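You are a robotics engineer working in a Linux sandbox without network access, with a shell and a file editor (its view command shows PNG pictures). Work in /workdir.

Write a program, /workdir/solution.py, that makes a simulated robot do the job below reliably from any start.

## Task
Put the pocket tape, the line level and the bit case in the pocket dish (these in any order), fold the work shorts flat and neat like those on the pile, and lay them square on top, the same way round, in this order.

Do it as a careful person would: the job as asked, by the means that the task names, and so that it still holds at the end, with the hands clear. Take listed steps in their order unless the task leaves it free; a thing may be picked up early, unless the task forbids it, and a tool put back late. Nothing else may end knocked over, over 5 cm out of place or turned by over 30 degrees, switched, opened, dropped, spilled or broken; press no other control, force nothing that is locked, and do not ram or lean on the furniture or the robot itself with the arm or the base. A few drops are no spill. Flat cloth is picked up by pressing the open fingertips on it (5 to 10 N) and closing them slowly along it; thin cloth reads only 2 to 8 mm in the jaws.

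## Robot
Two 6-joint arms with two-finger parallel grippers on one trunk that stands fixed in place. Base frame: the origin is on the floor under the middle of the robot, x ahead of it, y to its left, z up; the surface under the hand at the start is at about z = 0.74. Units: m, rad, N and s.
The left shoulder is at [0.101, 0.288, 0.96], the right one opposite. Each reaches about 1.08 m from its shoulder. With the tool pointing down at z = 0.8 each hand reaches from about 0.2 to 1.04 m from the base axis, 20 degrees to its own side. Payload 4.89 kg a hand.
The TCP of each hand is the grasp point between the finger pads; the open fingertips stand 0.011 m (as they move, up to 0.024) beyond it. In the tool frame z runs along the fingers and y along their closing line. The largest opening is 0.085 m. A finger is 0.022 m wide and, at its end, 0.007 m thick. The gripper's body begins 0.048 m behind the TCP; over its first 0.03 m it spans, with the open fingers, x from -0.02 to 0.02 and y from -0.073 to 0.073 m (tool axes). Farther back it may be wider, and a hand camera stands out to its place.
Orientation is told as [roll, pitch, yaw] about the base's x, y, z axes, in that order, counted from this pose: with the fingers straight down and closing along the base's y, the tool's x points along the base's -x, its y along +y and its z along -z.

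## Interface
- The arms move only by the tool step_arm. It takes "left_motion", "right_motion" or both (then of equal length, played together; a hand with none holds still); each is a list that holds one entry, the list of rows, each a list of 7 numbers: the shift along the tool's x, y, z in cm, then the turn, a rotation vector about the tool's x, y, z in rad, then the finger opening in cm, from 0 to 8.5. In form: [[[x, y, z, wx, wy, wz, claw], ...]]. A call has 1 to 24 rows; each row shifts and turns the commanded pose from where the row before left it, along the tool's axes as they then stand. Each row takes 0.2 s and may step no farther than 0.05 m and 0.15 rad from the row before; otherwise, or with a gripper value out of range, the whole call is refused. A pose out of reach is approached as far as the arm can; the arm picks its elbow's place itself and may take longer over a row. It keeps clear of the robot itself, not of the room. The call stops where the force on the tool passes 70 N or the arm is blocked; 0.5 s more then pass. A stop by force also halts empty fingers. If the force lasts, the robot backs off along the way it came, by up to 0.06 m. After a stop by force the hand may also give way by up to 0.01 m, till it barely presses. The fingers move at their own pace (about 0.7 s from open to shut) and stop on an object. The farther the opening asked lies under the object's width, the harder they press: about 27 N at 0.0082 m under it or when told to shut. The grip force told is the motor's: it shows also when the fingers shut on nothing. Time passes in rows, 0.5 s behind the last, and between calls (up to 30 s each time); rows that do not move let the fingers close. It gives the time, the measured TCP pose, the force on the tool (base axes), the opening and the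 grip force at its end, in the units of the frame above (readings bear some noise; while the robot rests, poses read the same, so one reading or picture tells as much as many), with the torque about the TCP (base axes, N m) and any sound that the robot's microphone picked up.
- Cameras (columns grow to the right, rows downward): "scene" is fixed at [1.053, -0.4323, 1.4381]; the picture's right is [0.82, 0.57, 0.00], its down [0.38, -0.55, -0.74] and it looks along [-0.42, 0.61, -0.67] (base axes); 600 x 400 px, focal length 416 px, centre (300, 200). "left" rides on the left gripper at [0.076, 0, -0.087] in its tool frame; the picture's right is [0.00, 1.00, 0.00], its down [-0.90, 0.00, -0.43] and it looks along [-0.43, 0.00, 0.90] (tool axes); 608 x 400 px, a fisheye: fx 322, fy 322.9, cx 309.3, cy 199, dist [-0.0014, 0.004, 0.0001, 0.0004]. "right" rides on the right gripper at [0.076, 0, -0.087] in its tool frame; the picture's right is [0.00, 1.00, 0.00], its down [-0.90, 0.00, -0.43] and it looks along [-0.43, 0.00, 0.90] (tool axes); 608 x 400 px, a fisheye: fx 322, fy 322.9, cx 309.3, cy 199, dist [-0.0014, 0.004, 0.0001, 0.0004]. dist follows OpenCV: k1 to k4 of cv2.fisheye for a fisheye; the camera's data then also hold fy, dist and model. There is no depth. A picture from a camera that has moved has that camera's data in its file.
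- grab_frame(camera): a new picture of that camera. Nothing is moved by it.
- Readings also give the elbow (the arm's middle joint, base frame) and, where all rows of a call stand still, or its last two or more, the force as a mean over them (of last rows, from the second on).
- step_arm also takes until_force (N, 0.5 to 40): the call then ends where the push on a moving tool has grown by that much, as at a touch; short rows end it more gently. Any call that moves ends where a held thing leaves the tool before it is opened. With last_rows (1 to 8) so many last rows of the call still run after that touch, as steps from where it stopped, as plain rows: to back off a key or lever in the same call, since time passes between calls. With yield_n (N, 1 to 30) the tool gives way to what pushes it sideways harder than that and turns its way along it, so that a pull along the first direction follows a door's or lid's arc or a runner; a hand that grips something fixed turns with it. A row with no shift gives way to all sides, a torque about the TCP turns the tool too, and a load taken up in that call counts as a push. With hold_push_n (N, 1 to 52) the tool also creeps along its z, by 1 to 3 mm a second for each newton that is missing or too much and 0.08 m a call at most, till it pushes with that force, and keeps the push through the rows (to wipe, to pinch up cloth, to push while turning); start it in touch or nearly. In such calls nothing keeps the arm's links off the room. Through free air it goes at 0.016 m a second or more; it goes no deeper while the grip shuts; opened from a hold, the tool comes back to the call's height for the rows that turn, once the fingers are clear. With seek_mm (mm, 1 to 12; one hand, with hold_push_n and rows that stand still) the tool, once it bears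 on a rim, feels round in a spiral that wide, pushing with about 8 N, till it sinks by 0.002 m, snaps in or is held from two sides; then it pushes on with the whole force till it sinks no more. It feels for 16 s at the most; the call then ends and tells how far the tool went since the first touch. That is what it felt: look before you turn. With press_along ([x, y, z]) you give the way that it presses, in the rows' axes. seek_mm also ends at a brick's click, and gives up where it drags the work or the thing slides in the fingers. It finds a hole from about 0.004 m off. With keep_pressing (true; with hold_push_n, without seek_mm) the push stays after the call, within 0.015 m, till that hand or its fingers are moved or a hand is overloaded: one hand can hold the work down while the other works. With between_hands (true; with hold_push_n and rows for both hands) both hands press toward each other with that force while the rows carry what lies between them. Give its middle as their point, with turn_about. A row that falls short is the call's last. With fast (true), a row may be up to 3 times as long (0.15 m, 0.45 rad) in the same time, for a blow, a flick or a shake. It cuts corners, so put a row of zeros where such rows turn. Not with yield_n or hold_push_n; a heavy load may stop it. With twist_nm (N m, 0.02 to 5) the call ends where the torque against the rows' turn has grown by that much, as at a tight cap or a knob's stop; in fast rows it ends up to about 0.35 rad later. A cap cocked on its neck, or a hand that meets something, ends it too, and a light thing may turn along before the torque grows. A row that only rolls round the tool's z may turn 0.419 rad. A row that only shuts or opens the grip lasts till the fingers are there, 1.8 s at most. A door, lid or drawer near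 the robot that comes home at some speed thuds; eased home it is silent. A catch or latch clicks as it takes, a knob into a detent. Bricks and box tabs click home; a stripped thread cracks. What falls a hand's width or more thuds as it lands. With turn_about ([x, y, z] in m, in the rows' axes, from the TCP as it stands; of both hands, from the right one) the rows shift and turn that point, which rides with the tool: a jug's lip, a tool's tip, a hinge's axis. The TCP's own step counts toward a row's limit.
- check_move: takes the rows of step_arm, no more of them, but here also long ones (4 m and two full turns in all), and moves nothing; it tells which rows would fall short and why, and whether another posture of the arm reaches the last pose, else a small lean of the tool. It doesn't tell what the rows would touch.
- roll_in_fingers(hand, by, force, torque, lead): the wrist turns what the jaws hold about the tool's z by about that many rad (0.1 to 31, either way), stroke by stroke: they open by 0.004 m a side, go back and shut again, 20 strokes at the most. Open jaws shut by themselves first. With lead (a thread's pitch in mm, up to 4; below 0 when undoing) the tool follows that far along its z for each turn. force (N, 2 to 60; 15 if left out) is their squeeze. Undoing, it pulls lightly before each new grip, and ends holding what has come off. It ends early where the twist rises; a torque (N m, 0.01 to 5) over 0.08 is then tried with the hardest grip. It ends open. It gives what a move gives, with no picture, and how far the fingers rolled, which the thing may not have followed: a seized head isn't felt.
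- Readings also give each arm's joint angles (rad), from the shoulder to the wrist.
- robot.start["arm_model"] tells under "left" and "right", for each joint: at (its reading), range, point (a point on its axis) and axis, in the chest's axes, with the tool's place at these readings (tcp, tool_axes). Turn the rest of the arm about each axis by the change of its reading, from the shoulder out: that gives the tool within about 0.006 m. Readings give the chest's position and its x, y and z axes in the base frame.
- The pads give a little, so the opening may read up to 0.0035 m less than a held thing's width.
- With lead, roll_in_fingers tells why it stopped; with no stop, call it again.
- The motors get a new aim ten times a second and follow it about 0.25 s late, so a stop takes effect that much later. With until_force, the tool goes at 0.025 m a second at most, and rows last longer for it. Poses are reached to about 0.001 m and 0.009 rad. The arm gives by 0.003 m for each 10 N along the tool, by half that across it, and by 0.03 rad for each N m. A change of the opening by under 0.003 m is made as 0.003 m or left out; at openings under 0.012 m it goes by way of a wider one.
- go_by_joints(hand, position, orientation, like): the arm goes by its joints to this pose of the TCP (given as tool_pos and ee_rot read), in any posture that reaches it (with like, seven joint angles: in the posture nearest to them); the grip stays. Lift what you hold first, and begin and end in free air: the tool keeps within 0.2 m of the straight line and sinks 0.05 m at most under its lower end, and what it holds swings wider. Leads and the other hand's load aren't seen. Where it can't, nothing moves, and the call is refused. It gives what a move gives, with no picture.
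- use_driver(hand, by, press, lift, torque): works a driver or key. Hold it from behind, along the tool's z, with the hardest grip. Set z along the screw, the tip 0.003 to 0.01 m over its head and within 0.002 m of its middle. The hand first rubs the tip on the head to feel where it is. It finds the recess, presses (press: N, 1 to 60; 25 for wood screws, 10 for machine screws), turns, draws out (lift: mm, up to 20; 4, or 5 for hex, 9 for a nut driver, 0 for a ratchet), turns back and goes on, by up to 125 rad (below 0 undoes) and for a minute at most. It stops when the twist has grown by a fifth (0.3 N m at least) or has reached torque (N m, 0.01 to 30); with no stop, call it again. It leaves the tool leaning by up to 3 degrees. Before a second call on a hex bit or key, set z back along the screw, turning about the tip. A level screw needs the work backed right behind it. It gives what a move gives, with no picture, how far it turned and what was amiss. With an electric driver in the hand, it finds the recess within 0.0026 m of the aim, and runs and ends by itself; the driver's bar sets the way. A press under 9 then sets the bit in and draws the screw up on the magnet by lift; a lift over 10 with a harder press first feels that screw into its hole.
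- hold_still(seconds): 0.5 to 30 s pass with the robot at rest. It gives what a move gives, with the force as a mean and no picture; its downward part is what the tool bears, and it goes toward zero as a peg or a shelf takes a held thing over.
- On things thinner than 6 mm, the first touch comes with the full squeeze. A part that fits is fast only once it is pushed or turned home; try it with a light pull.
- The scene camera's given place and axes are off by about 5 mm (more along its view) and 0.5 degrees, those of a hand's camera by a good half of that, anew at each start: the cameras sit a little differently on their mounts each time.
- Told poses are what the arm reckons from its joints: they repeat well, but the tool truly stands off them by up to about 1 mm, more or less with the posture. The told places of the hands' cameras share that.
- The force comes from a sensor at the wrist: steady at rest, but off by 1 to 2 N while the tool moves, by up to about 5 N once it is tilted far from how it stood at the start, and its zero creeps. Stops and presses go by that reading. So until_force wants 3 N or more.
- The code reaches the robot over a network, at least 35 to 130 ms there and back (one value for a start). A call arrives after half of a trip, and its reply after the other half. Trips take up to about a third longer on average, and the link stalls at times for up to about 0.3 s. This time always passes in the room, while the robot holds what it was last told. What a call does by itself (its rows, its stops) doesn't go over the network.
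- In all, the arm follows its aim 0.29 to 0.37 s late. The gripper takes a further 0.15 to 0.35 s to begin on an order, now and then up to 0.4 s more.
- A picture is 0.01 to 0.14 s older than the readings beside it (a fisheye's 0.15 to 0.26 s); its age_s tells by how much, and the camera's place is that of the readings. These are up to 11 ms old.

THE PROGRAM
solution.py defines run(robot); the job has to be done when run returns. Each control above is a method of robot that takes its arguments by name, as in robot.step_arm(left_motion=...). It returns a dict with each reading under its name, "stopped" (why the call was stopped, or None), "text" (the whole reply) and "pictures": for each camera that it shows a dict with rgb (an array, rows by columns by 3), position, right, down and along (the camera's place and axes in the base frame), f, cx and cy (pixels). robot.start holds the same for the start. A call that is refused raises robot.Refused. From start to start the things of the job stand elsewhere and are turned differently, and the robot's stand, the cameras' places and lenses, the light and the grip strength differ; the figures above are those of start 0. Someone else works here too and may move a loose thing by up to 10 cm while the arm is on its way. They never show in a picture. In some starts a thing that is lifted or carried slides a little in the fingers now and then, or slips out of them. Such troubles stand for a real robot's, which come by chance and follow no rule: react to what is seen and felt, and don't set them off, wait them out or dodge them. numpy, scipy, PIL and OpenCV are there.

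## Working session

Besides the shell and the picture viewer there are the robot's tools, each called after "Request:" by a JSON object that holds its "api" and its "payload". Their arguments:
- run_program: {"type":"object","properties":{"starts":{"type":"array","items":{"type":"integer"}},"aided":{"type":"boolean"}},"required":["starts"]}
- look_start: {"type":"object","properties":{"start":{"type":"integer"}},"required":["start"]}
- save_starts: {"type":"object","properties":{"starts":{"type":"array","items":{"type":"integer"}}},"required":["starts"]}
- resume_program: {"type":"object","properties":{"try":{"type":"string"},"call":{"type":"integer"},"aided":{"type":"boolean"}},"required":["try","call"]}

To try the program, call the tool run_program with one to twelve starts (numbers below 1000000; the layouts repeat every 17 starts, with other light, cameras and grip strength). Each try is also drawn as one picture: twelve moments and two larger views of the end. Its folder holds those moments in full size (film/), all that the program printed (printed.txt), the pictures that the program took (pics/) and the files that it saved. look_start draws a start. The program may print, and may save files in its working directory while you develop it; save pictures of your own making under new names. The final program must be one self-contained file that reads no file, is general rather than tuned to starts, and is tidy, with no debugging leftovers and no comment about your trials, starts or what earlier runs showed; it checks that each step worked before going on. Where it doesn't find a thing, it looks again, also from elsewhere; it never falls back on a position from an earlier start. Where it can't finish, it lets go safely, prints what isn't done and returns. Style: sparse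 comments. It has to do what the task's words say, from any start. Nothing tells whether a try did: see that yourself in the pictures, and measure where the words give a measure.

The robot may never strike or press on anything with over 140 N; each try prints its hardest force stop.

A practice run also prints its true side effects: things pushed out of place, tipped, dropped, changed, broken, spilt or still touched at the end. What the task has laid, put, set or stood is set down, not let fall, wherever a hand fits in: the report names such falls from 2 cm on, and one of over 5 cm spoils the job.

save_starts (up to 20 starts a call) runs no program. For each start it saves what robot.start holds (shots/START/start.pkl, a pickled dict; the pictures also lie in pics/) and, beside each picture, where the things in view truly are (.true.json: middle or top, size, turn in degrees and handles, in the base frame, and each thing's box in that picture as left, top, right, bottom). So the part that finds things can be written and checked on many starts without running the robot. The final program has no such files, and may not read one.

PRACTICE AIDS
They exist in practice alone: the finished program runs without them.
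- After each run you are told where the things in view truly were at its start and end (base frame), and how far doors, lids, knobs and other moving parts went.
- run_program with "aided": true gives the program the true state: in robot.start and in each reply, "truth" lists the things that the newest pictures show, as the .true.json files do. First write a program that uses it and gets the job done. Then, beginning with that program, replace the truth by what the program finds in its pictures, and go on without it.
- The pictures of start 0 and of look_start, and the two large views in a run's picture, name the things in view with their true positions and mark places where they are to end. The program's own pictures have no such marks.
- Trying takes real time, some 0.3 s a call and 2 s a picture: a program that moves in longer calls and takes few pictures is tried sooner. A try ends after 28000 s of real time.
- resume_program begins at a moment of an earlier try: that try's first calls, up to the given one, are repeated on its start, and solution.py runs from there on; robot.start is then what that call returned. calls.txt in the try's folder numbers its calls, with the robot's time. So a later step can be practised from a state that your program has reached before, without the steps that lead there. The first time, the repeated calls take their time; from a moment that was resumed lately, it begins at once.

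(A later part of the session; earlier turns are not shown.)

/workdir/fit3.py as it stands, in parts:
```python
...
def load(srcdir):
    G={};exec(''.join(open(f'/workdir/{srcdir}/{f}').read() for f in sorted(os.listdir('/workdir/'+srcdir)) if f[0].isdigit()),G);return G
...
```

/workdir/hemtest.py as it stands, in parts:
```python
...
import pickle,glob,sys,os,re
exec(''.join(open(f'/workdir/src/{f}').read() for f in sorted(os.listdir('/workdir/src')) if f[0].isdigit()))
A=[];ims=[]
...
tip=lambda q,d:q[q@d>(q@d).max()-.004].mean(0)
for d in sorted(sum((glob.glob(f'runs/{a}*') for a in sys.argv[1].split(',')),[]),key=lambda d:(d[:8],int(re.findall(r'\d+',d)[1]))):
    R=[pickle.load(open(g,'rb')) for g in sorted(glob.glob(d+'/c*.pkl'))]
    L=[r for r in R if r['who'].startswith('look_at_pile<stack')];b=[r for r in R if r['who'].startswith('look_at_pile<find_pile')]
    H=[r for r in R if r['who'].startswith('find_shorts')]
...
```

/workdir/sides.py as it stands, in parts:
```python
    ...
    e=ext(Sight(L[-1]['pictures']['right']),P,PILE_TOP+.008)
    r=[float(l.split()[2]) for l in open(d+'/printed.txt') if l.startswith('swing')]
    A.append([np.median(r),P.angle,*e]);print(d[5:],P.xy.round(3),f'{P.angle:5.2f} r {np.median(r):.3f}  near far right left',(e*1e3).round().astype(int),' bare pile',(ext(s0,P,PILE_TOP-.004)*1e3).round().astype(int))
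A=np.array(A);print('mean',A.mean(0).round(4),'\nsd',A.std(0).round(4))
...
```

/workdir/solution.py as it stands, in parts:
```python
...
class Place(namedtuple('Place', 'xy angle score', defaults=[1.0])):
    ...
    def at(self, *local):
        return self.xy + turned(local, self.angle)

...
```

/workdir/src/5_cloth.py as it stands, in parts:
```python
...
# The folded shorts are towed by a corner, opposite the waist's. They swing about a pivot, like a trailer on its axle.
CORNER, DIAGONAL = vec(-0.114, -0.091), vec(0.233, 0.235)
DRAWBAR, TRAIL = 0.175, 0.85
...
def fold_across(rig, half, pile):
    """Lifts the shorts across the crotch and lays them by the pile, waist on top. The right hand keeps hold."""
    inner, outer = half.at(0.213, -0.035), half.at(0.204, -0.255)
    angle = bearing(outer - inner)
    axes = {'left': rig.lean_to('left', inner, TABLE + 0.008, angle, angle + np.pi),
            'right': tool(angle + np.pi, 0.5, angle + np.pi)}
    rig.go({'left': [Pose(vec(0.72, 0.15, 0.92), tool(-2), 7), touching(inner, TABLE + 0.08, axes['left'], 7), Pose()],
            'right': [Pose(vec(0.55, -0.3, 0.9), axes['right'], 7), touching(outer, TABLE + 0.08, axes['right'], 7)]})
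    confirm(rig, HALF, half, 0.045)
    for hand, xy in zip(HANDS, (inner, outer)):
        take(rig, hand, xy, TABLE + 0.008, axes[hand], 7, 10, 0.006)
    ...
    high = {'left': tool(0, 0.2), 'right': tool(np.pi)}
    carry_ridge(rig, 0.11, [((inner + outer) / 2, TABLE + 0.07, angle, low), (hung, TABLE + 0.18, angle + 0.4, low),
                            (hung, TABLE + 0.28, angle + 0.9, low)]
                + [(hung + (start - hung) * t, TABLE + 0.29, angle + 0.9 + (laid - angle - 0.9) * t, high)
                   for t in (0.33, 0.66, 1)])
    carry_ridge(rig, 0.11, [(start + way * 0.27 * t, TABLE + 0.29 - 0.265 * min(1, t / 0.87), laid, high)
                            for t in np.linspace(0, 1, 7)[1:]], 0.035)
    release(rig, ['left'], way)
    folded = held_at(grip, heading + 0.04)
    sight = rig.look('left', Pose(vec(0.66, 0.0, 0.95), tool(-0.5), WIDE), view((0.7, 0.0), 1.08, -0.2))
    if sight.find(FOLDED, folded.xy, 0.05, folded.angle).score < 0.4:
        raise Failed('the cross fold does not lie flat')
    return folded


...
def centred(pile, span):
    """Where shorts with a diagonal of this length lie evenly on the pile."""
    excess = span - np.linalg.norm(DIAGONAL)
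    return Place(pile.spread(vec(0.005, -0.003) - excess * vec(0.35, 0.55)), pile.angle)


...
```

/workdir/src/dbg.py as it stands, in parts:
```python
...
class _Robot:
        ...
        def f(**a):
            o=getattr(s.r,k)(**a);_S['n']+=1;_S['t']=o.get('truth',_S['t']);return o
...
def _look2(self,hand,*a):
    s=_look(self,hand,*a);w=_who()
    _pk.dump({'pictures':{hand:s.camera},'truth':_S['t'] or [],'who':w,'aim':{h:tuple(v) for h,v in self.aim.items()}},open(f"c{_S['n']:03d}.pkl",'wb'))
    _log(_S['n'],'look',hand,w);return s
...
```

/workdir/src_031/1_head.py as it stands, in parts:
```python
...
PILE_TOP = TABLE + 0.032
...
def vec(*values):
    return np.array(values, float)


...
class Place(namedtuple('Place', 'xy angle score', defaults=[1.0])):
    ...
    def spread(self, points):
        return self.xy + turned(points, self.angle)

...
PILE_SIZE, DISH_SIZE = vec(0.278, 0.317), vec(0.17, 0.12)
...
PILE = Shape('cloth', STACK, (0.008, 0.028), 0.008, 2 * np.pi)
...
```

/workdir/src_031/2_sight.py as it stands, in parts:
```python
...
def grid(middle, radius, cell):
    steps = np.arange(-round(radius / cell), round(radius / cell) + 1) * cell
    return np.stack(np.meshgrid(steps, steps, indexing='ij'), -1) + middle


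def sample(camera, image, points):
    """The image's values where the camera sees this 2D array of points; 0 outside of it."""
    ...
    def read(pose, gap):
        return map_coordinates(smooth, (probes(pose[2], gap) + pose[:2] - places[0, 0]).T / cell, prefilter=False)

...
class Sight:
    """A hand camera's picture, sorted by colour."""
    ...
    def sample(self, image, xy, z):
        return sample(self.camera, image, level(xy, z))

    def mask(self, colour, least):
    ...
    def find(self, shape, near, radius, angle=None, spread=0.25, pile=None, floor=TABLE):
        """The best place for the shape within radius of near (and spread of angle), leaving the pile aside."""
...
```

```bash
cd /workdir; python3 sides.py 033; python3 etest3.py 033 >/dev/null; for s in 69 72; do echo == $s; head -34 runs/033_start$s/log.txt; done
```

```text
033_start61 [ 0.857 -0.683]  0.06 r 0.336  near far right left [0 3 3 2]  bare pile [ -3  -2 -11  -3]
033_start62 [ 0.855 -0.694]  0.16 r 0.344  near far right left [4 3 6 6]  bare pile [ 1 -1 -8  1]
033_start63 [ 0.852 -0.738] -0.07 r 0.327  near far right left [-2 12 -2 13]  bare pile [-1 -2 -8  1]
033_start64 [ 0.744 -0.696] -0.02 r 0.339  near far right left [ 1  5 -9  5]  bare pile [-2 -2 -9 -3]
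033_start65 [ 0.793 -0.732]  0.31 r 0.335  near far right left [-4  7  1 -5]  bare pile [ -3  -2 -11  -4]
033_start66 [ 0.758 -0.724]  0.05 r 0.322  near far right left [-2  2  9 -8]  bare pile [ -3  -4 -11  -4]
033_start67 [ 0.807 -0.598] -0.26 r 0.337  near far right left [-1  3  3 10]  bare pile [-2 -2 -8  4]
033_start68 [ 0.824 -0.64 ] -0.12 r 0.338  near far right left [ -3   5 -12  17]  bare pile [-2 -1 -9  1]
033_start69 [ 0.753 -0.673] -0.03 r 0.338  near far right left [ 8  4 -3  4]  bare pile [ 1  2 -6  3]
033_start70 [ 0.837 -0.719]  0.09 r 0.334  near far right left [ 1  4 -4  3]  bare pile [-2 -1 -9 -2]
033_start71 [ 0.761 -0.667]  0.16 r 0.335  near far right left [-2  6  8 -2]  bare pile [ -3  -2 -10  -2]
033_start72 [ 0.869 -0.665]  0.03 r 0.336  near far right left [-3  4  7  1]  bare pile [ -1  -2 -10  -2]
mean [ 3.35e-01  2.97e-02 -3.00e-04  4.80e-03  5.00e-04  3.70e-03] 
sd [0.0054 0.1423 0.0033 0.0025 0.006  0.0067]
near [ 0.262  -0.0022  0.0003]
far [-0.124   0.0012  0.0046]
right [-0.2949  0.0149 -0.0005]
left [ 0.4123 -0.0323  0.0055]
== 69
1 3.3 _run_code l[0.632, 0.331, 1.023] F-0.5 op85.1 r[0.78, -0.67, 1.099] F0.2 op85.1 
2 5.0 survey l[0.78, 0.3, 1.1] F-0.3 op85.1 
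3 look left survey<fill_dish
    find DISH [0.8678 0.3031] 0.318 1.0
    find orange [0.7113 0.3021] -0.534 1.0
    find yellow [0.723  0.2194] 0.175 1.0
    find yellow [0.7248 0.2131] 0.176 0.65
    find blue [0.7367 0.4331] 1.381 1.0
    find blue [0.7307 0.4317] 1.369 0.65
4 7.9 pick l[0.711, 0.303, 0.837] F-0.6 op85.1 
5 look left pick<fill_dish
    find orange [0.7046 0.311 ] -0.531 1.0
6 10.2 pick l[0.705, 0.312, 0.8] F0.1 op38.0 
7 12.2 pick l[0.704, 0.312, 0.767] F0.4 op38.0 
8 13.9 pick l[0.704, 0.312, 0.767] F0.4 op0.0 
9 15.2 set_free l[0.704, 0.312, 0.767] F0.5 op12.1 
10 16.2 set_free l[0.704, 0.312, 0.849] F-0.4 op12.1 
11 18.3 survey l[0.779, 0.3, 1.1] F0.6 op85.1 
12 look left survey<fill_dish
    find DISH [0.8676 0.3032] 0.318 1.0
    find orange [0.6569 0.3747] -0.491 1.0
    find yellow [0.7229 0.2196] 0.153 1.0
    find yellow [0.7245 0.2131] 0.172 0.66
    find blue [0.7366 0.433 ] 1.389 1.0
    find blue [0.7416 0.4298] 1.4 0.66
13 21.2 pick l[0.657, 0.375, 0.836] F-0.1 op85.1 
14 look left pick<fill_dish
    find orange [0.6556 0.3753] -0.499 1.0
15 23.1 pick l[0.656, 0.376, 0.8] F-0.3 op38.0 
16 25.2 pick l[0.656, 0.375, 0.767] F-0.2 op38.0 
17 26.8 pick l[0.656, 0.375, 0.767] F-0.1 op16.0 
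18 27.9 pick l[0.655, 0.375, 0.815] F-0.9 op16.0 
19 30.2 put l[0.868, 0.303, 0.815] F-1.0 op16.0 
20 33.1 put l[0.868, 0.303, 0.771] F0.5 op16.0 stopped in row 10 (left hand): the force on the tool changed by as much as was asked; the commanded pose now lies on the row's line, as far along as the tool got
== 72
1 3.4 _run_code l[0.54, 0.257, 1.072] F-0.2 op85.3 r[0.78, -0.67, 1.1] F0.1 op85.3 
2 5.7 survey l[0.779, 0.3, 1.099] F0.2 op85.3 
3 look left survey<fill_dish
    find DISH [0.9517 0.2354] -0.49 1.0
    find orange [0.7402 0.3556] -1.348 1.0
    find yellow [0.7574 0.1587] -0.975 0.98
    find yellow [0.7528 0.1717] 0.647 0.57
    find blue [0.6519 0.2133] -1.499 1.0
    find blue [0.6576 0.2154] -1.494 0.66
4 9.5 pick l[0.741, 0.356, 0.836] F0.5 op85.3 
5 look left pick<fill_dish
    find orange [0.7394 0.3564] -1.351 1.0
6 11.8 pick l[0.74, 0.357, 0.8] F0.1 op38.1 
7 14.0 pick l[0.74, 0.357, 0.767] F0.8 op38.1 
8 15.8 pick l[0.74, 0.357, 0.767] F0.7 op0.0 
9 17.3 set_free l[0.74, 0.357, 0.767] F0.9 op12.1 
10 18.5 set_free l[0.74, 0.357, 0.849] F-0.2 op12.1 
11 21.6 survey l[0.78, 0.3, 1.1] F-0.4 op84.9 
12 look left survey<fill_dish
    find DISH [0.9513 0.2351] -0.493 1.0
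    find orange [0.818  0.3077] -1.365 1.0
    find yellow [0.7568 0.1586] -0.969 0.98
    find yellow [0.7522 0.1714] 0.634 0.59
    find blue [0.6515 0.2133] -1.511 1.0
    find blue [0.6481 0.2148] -1.506 0.65
13 25.4 pick l[0.818, 0.308, 0.836] F0.5 op84.9 
14 look left pick<fill_dish
    find orange [0.819  0.3074] -1.372 1.0
15 27.6 pick l[0.819, 0.307, 0.8] F0.0 op37.5 
16 29.9 pick l[0.819, 0.307, 0.768] F0.6 op37.5 
17 31.5 pick l[0.819, 0.307, 0.767] F0.6 op16.1 
18 32.7 pick l[0.819, 0.308, 0.815] F-0.9 op16.1 
19 34.9 put l[0.95, 0.235, 0.814] F-0.2 op16.1 
20 37.7 put l[0.951, 0.236, 0.772] F1.6 op16.1 stopped in row 10 (left hand): the force on the tool changed by as much as was asked; the commanded pose now lies on the row's line, as far along as the tool got
```

View /workdir/v/a.png

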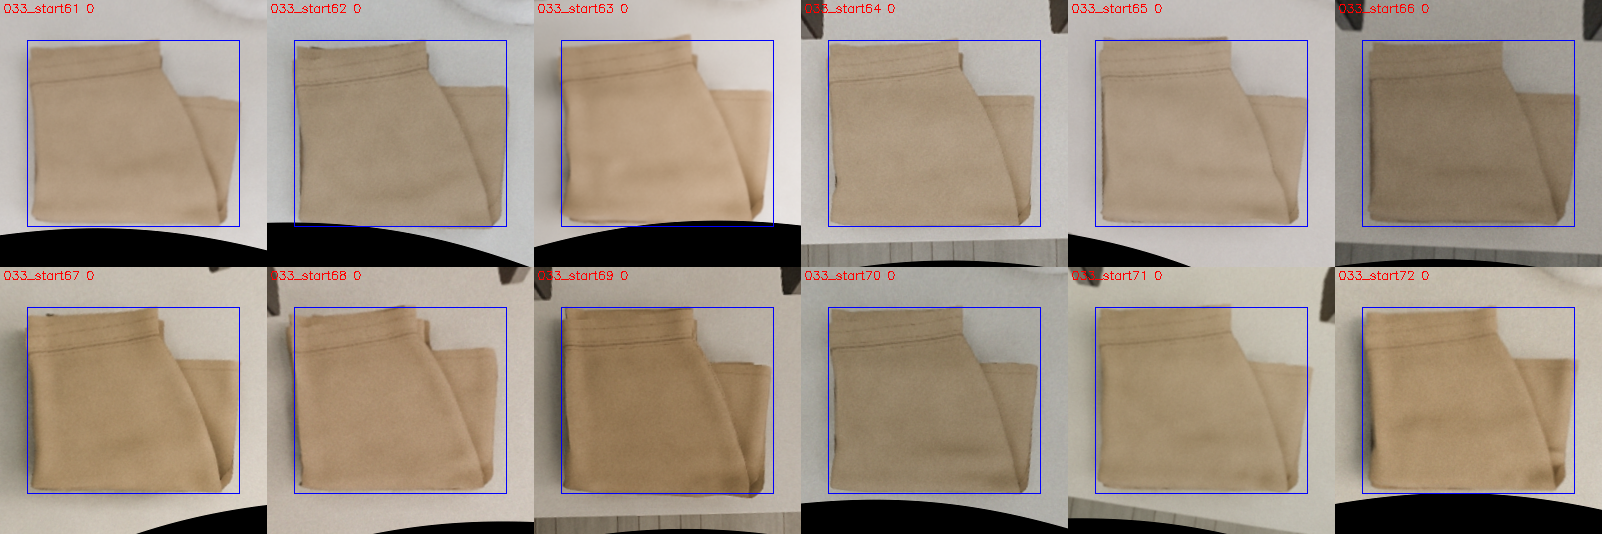

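```bash
cd /workdir; cat > ohtest.py <<'E'
import pickle,glob,sys,os,re
exec(''.join(open(f'/workdir/src/{f}').read() for f in sorted(os.listdir('/workdir/src')) if f[0].isdigit()))
A=[];ims=[]
for d in sorted(sum((glob.glob(f'runs/{a}*') for a in sys.argv[1].split(',')),[]),key=lambda d:(d[:8],int(re.findall(r'\d+',d)[1]))):
    R=[pickle.load(open(g,'rb')) for g in sorted(glob.glob(d+'/c*.pkl'))]
    L=[r for r in R if r['who'].startswith('look_at_pile<stack')];b=[r for r in R if r['who'].startswith('look_at_pile<find_pile')]
    if not L or not b: continue
    P=Sight(b[-1]['pictures']['right']).find(PILE,vec(.8,-.67),.2);s=Sight(L[-1]['pictures']['right'])
    local=grid((0,0),.22,.001);z=PILE_TOP+.008
    col=s.sample(s.saturation*s.mask('cloth',.08),P.spread(local),z)
    o=[];M=[]
    for m in (s.sample(s.mask('cloth',.12),P.spread(local),z)>.5,col>.6*np.percentile(col,95)):
        _,parts=cv2.connectedComponents(binary_opening(m,np.ones((3,3))).astype(np.uint8));m=parts==parts[220,220];M.append(m)
        q=local[m];o.append(np.r_[-q.min(0),q.max(0)][[0,2,1,3]]-np.repeat(PILE_SIZE/2,2))
    A.append([P.angle,*o[1]]);print(d[5:],f'{P.angle:5.2f}',np.percentile(col,[75,95]).round(2),*[(e*1e3).round().astype(int) for e in o])
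    if d[-2:] in sys.argv[2:]:
        im=np.ascontiguousarray(s.sample(s.camera['rgb'],P.spread(local),z).astype(np.uint8)[::-1,::-1,::-1])
        for m,c in zip(M,((0,0,255),(0,160,0))): cv2.drawContours(im,cv2.findContours(np.ascontiguousarray(m[::-1,::-1]).astype(np.uint8),0,1)[0],-1,c,1)
        cv2.rectangle(im,(220-158,220-139),(220+158,220+139),(255,0,0),1);ims.append(im)
A=np.array(A);print('mean',A.mean(0).round(4),'sd',A.std(0).round(4))
for k,n in enumerate('near far right left'.split()): print(n,np.polyfit(A[:,0],A[:,1+k],1).round(4))
if ims: cv2.imwrite('v/a.png',np.hstack(ims))
E
python3 ohtest.py 033,030 63 67 68 49
```

```text
030_start49  0.05 [0.17 0.23] [ 2  2 10  7] [81 81 62 62]
030_start50 -0.27 [0.28 0.31] [ 4  0  1 13] [ 2 -1 -2 11]
030_start51 -0.12 [0.27 0.3 ] [ 2  7 11  7] [ 1  5 10  5]
030_start52 -0.03 [0.19 0.2 ] [ 1  1 -2  4] [ 1  2 -2  3]
030_start53  0.09 [0.25 0.27] [0 2 3 2] [-1  1  2  1]
030_start54  0.16 [0.25 0.27] [13  3 17  4] [12  2 17  2]
030_start55  0.03 [0.29 0.3 ] [ 4  3  5 15] [ 2  2  3 13]
030_start56  0.08 [0.21 0.24] [  3   2 -10  12] [  2   1 -11  11]
030_start57  0.12 [0.25 0.28] [0 7 6 3] [-1  5  5  2]
030_start58 -0.30 [0.27 0.29] [-4  8 11  4] [-4  7  9  3]
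030_start59  0.20 [0.24 0.27] [ -4   2 -15   9] [ -6   0 -16   8]
030_start60  0.05 [0.22 0.24] [-2  6 13  8] [-2  5 12  6]
033_start61  0.06 [0.25 0.27] [0 4 4 3] [-1  2  2  1]
033_start62  0.16 [0.25 0.28] [4 4 6 6] [3 2 5 4]
033_start63 -0.07 [0.27 0.3 ] [-1 13 -2 14] [-2 10 -5  8]
033_start64 -0.02 [0.22 0.24] [ 1  5 -9  6] [  1   4 -10   5]
033_start65  0.31 [0.21 0.23] [-3  8  2 -4] [-3  7  1 -5]
033_start66  0.05 [0.23 0.25] [-2  2 10 -8] [-3  1  8 -8]
033_start67 -0.26 [0.31 0.33] [ 0  4  4 10] [-1  2 -1  7]
033_start68 -0.12 [0.27 0.3 ] [ -2   6 -12  18] [ -4   5 -13  16]
033_start69 -0.03 [0.34 0.37] [ 9  4 -2  5] [ 7  2 -5  2]
033_start70  0.09 [0.27 0.3 ] [ 1  5 -3  4] [ 0  3 -5  2]
033_start71  0.16 [0.23 0.27] [-1  7  8  1] [-3  5  7 -2]
033_start72  0.03 [0.29 0.32] [-2  6  8  2] [-5  3  6 -1]
mean [0.017  0.0032 0.0065 0.0032 0.0062] sd [0.1479 0.0167 0.0157 0.0144 0.0126]
near [0.0058 0.0031]
far [0.0038 0.0064]
right [0.0047 0.0031]
left [-0.0113  0.0064]
```

View /workdir/v/a.png

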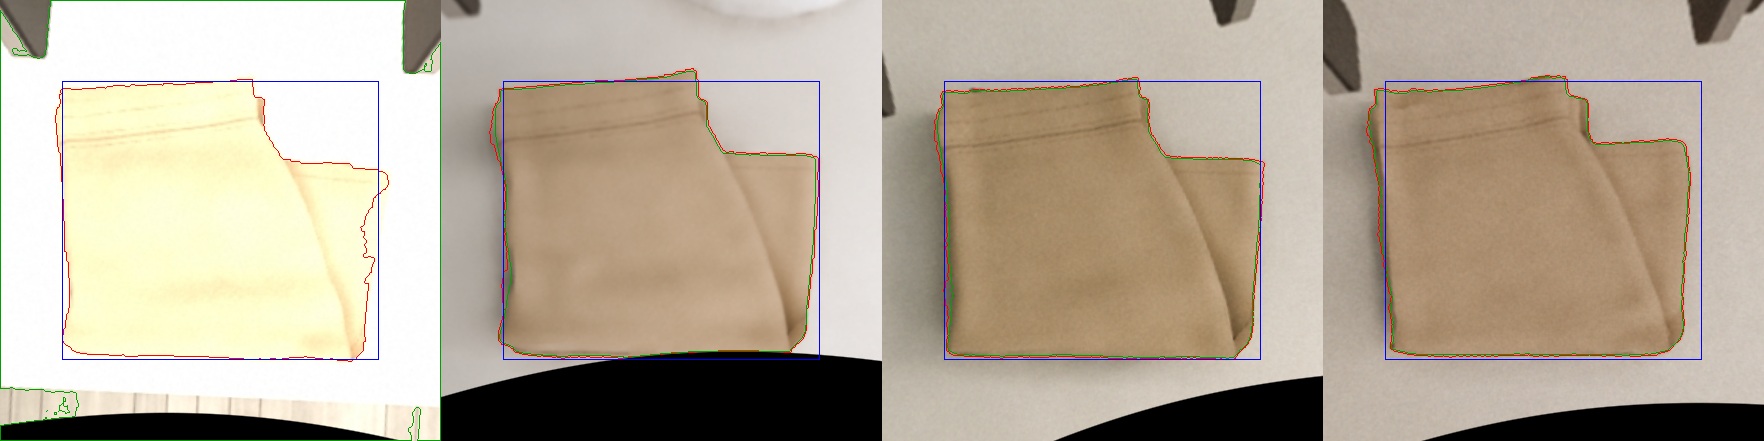

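```bash
cd /workdir; cat > swtest.py <<'E'
import pickle,glob,sys,os,re
exec(''.join(open(f'/workdir/src/{f}').read() for f in sorted(os.listdir('/workdir/src')) if f[0].isdigit()))
np.set_printoptions(suppress=True,linewidth=200)
A=[];runs=sys.argv[1].split(',')
tip=lambda q,d:q[q@d>(q@d).max()-.005].mean(0)
for d in sorted(sum((glob.glob(f'runs/{a}*') for a in runs),[]),key=lambda d:(d[:8],int(re.findall(r'\d+',d)[1]))):
    R=[pickle.load(open(g,'rb')) for g in sorted(glob.glob(d+'/c*.pkl'))]
    L=[r for r in R if r['who'].startswith('look_at_pile<stack')];b=[r for r in R if r['who'].startswith('look_at_pile<find_pile')]
    if not L or not b: continue
    P=Sight(b[-1]['pictures']['right']).find(PILE,vec(.8,-.67),.2);s=Sight(L[-1]['pictures']['right'])
    local=grid((0,0),.22,.001);m=s.sample(s.mask('cloth',.13),P.spread(local),PILE_TOP+.008)>.5
    _,parts=cv2.connectedComponents(binary_opening(m,np.ones((5,5))).astype(np.uint8));q=local[parts==parts[220,220]]
    e=np.r_[-q.min(0),q.max(0)][[0,2,1,3]]-np.repeat(PILE_SIZE/2,2)
    S=np.array([[float(v) for v in l.split()[1:3]] for l in open(d+'/printed.txt') if l.startswith('swing')])
    T=[r for r in R if r['who'].startswith('lay_on')][-1];tcp,axes,_=T['aim']['right'];g=P.local((tcp+axes[:,2]*.024)[:2])
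    A.append([runs.index(d[5:8]),S[-1,0],S[-2,0],np.median(S[:,1])-.336,P.angle,*(e*1e3),*tip(q,vec(1,1))*1e3]);print(d[5:],np.round(A[-1][1:5],3),np.round(A[-1][5:]),(g*1e3).round(),len(S))
A=np.array(A)
for cols,names in (([1],'sw'),([4],'pile'),([1,3],'sw r'),([1,2,3,4],'sw sw2 r pile')):
    X=np.c_[A[:,cols],np.eye(len(runs))[A[:,0].astype(int)]];print(names)
    for k,n in enumerate('near far right left tipx tipy'.split()):
        c=np.linalg.lstsq(X,A[:,5+k],rcond=None)[0];print('   ',n,c.round(1),'sd',A[:,5+k].std().round(1),'->',(A[:,5+k]-X@c).std().round(1))
E
python3 swtest.py 029,030,033
```

```text
029_start37 [-0.011 -0.004 -0.005  0.149] [ -3.   7.  -4.  -3. 141. 148.] [-56. -63.] 6
029_start38 [0.009 0.001 0.006 0.031] [  4.   1.   6.   2. 126. 153.] [-42. -72.] 6
029_start39 [ 0.006 -0.007  0.002  0.079] [  5.   4.   5.   4. 133. 153.] [-46. -68.] 6
029_start40 [-0.006 -0.004  0.003  0.129] [ -3.   8. -10.   1. 140. 152.] [-71. -61.] 7
029_start41 [-0.051  0.002  0.002 -0.303] [  8.   4. -11.   9. 136. 160.] [-89. -49.] 7
029_start42 [-0.021 -0.004  0.001  0.212] [  4.   4.  -7.   1. 141. 152.] [-65. -61.] 6
029_start44 [-0.004 -0.     0.001  0.065] [  2.   1.  -5.  -1. 136. 150.] [-53. -64.] 6
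029_start45 [-0.001 -0.01   0.007  0.166] [ 11.  18.   3.   4. 144. 156.] [-69. -66.] 7
029_start46 [-0.008 -0.004  0.    -0.07 ] [  5.   7.  -1.   1. 141. 152.] [-68. -54.] 6
029_start47 [-0.011 -0.002  0.002 -0.019] [  5.   3. -11.   5. 135. 154.] [-52. -68.] 6
029_start48 [-0.026 -0.003  0.008  0.313] [  6.  13.   9.  -2. 150. 147.] [-72. -60.] 6
030_start49 [-0.01   0.     0.001  0.047] [  1.   2.   8.   7. 130. 157.] [-52. -67.] 6
030_start50 [ 0.019  0.012  0.    -0.27 ] [  3.   0.  -1.  12. 128. 163.] [-44. -64.] 6
030_start51 [ 0.002  0.007 -0.002 -0.119] [  2.   6.  11.   6. 128. 155.] [-33. -71.] 6
030_start52 [-0.008  0.002 -0.002 -0.025] [  1.   1.  -2.   3. 129. 154.] [-44. -71.] 6
030_start53 [-0.004 -0.005  0.002  0.088] [ -1.   2.   2.   1. 133. 153.] [-44. -70.] 6
030_start54 [-0.006 -0.01  -0.003  0.16 ] [ 12.   3.  17.   3. 135. 156.] [-46. -71.] 6
030_start55 [0.003 0.011 0.007 0.027] [  4.   3.   4.  14. 128. 166.] [-35. -76.] 6
030_start56 [ 0.    -0.003 -0.001  0.077] [  2.   1. -11.  11. 131. 162.] [-40. -72.] 6
030_start57 [-0.005  0.002 -0.002  0.118] [ -1.   5.   5.   3. 136. 153.] [-57. -61.] 6
030_start58 [ 0.011  0.013 -0.005 -0.3  ] [ -4.   8.  10.   3. 131. 155.] [-46. -61.] 6
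030_start59 [0.006 0.003 0.003 0.205] [ -5.   1. -16.   8. 123. 162.] [-37. -81.] 6
030_start60 [ 0.003 -0.002 -0.001  0.046] [ -2.   5.  12.   7. 133. 158.] [-44. -73.] 6
033_start61 [0.001 0.001 0.    0.062] [  0.   2.   3.   1. 128. 152.] [-52. -64.] 6
033_start62 [0.015 0.004 0.008 0.159] [  4.   3.   6.   6. 130. 155.] [-48. -81.] 7
033_start63 [ 0.002  0.007 -0.009 -0.066] [ -2.  11.  -2.  11. 130. 160.] [-44. -63.] 6
033_start64 [-0.005  0.003  0.003 -0.02 ] [  1.   5.  -9.   6. 133. 156.] [-56. -66.] 6
033_start65 [-0.032  0.004 -0.001  0.314] [ -3.   7.   1.  -5. 143. 146.] [-64. -60.] 6
033_start66 [-0.04   0.001 -0.014  0.048] [ -2.   2.   9.  -8. 136. 142.] [-77. -41.] 6
033_start67 [ 0.009  0.005  0.001 -0.265] [  0.   3.   3.   9. 127. 159.] [-47. -73.] 7
033_start68 [ 0.006  0.012  0.002 -0.12 ] [ -3.   6. -12.  17. 130. 167.] [-34. -73.] 6
033_start69 [-0.013 -0.001  0.002 -0.031] [  8.   4.  -3.   4. 140. 152.] [-52. -68.] 6
033_start70 [-0.014  0.    -0.003  0.089] [  1.   4.  -4.   3. 137. 154.] [-57. -60.] 6
033_start71 [-0.019  0.005 -0.001  0.159] [ -2.   6.   8.  -2. 136. 151.] [-52. -69.] 6
033_start72 [-0.007  0.011  0.     0.028] [ -3.   5.   8.   2. 132. 151.] [-52. -64.] 6
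sw
    near [-16.2   3.8   1.   -0.2] sd 4.2 -> 3.8
    far [-1.2  6.3  3.1  4.8] sd 3.6 -> 3.4
    right [-3.3 -2.3  3.1  0.6] sd 7.7 -> 7.4
    left [145.6   3.3   5.9   4.6] sd 5.0 -> 4.2
    tipx [-187.5  136.2  130.6  132. ] sd 5.7 -> 4.0
    tipy [148.4 154.  157.7 154.9] sd 5.3 -> 4.3
pile
    near [-1.3  4.1  1.  -0. ] sd 4.2 -> 3.8
    far [3.3 6.1 3.1 4.7] sd 3.6 -> 3.4
    right [ 6.3 -2.7  3.1  0.4] sd 7.7 -> 7.3
    left [-15.    2.7   6.1   3.9] sd 5.0 -> 4.1
    tipx [ 14.5 137.4 130.3 133.1] sd 5.7 -> 4.2
    tipy [-13.5 153.3 157.9 154.1] sd 5.3 -> 4.3
sw r
    near [-53.9 370.2   2.6   1.1  -0.1] sd 4.2 -> 3.5
    far [-3.5 22.3  6.3  3.1  4.8] sd 3.6 -> 3.4
    right [  18.  -209.2   -1.6    3.     0.5] sd 7.7 -> 7.3
    left [113.4 315.7   2.3   5.9   4.6] sd 5.0 -> 4.0
    tipx [-197.6  100.   135.9  130.6  132. ] sd 5.7 -> 3.9
    tipy [113.5 342.5 152.9 157.8 155. ] sd 5.3 -> 4.1
sw sw2 r pile
    near [ -56.2 -470.6  483.3  -12.9    1.7    2.3    2.4] sd 4.2 -> 2.9
    far [  6.3  37.5 -17.8   4.2   6.3   3.    4.6] sd 3.6 -> 3.4
    right [  46.6 -138.2 -270.9    5.9   -1.9    3.3    1.1] sd 7.7 -> 7.2
    left [ 63.3  59.8 464.6 -15.    2.6   5.9   4.6] sd 5.0 -> 3.3
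    tipx [-158.3 -155.1    7.3    9.   135.4  130.9  132.6] sd 5.7 -> 3.5
    tipy [ 68.4  39.3 479.8 -13.9 153.1 157.8 155. ] sd 5.3 -> 3.5
```

```bash
cd /workdir; python3 - <<'E'
def sub(p,*pairs):
    s=open(p).read()
    for a,b in pairs:
        assert s.count(a)==1,a
        s=s.replace(a,b)
    open(p,'w').write(s)
sub('src/5_cloth.py',
("vec(-0.114, -0.091), vec(0.233, 0.235)","vec(-0.111, -0.091), vec(0.23, 0.235)"),
("half.at(0.204, -0.255)","half.at(0.207, -0.255)"),
("heading + 0.04)","heading + 0.03)"),
("pile.spread(vec(0.005, -0.003) - excess * vec(0.35, 0.55))","pile.spread(vec(0.003, 0.01 * pile.angle - 0.004) - excess * vec(0.3, 0.7))"))
E
./build.sh; python3 - <<'E'
import ast,re
s=open('/workdir/solution.py').read();t=ast.parse(s)
names=set()
for n in ast.walk(t):
    if isinstance(n,(ast.FunctionDef,ast.ClassDef)): names.add(n.name)
    if isinstance(n,ast.alias): names.add(n.asname or n.name)
    if isinstance(n,ast.Name) and isinstance(n.ctx,ast.Store): names.add(n.id)
    if isinstance(n,ast.arg): names.add(n.arg)
    if isinstance(n,ast.Attribute) and isinstance(n.ctx,ast.Store): names.add(n.attr)
print('used once:',[n for n in names if len(re.findall(r'\b'+n+r'\b',s))<2])
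for f in ast.walk(t):
    if isinstance(f,ast.FunctionDef):
        st={n.id for n in ast.walk(f) if isinstance(n,ast.Name) and isinstance(n.ctx,ast.Store)}|{a.arg for a in f.args.args}
        ld={n.id for n in ast.walk(f) if isinstance(n,ast.Name) and isinstance(n.ctx,ast.Load)}
        if st-ld-{'_'}: print(f.name,st-ld)
E
grep -n "#" solution.py; grep -nE "open\(|truth|pickle|start [0-9]" solution.py; ls runs/033_start61/pics | head -8; cat runs/033_start61/pics/*right.json | tail -c 700
```

```text
837 solution.py
used once: []
70:# Outlines run counterclockwise. The shorts' x runs from the hem to the waist.
93:# Each thing's slot along the dish, and its shapes: flat and on edge. The level goes in first, across the middle.
101:# Hue range in degrees, and the least saturations to try, with the table taken as white.
203:        high = high + 15 * self.glare  # Overexposed, warm colours turn yellow.
495:    # A thing that has slid in the fingers touches down early, but not as high as the rim.
547:# The folded shorts are towed by a corner, opposite the waist's. They swing about a pivot, like a trailer on its axle.
642:    # The first stroke draws both legs together, the second takes them.
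000_left.json
000_left.png
000_right.json
000_right.png
000_scene.json
000_scene.png
004_left.json
004_left.png
.4624, -0.0425, -0.8856], "f": 322.0, "cx": 309.3, "cy": 199.0, "fy": 322.9, "dist": [-0.0014, 0.004, 0.0001, 0.0004], "model": "fisheye", "age_s": 0.186}{"position": [0.6919, -0.1494, 1.2616], "right": [0.0001, 1.0, -0.006], "down": [0.9395, 0.0019, 0.3427], "along": [0.3427, -0.0057, -0.9394], "f": 322.0, "cx": 309.3, "cy": 199.0, "fy": 322.9, "dist": [-0.0014, 0.004, 0.0001, 0.0004], "model": "fisheye", "age_s": 0.162}{"position": [0.7681, -0.6779, 1.1857], "right": [-0.0036, 0.9988, -0.0504], "down": [0.8848, 0.0267, 0.4651], "along": [0.4658, -0.0429, -0.8838], "f": 322.0, "cx": 309.3, "cy": 199.0, "fy": 322.9, "dist": [-0.0014, 0.004, 0.0001, 0.0004], "model": "fisheye", "age_s": 0.18}
```

```bash
cd /workdir; rm -rf src_034; cp -r src src_034; cp solution.py final_034.py; md5sum solution.py
```

```text
d8af66fabb0b2bb91436f360bf35715d  solution.py
```

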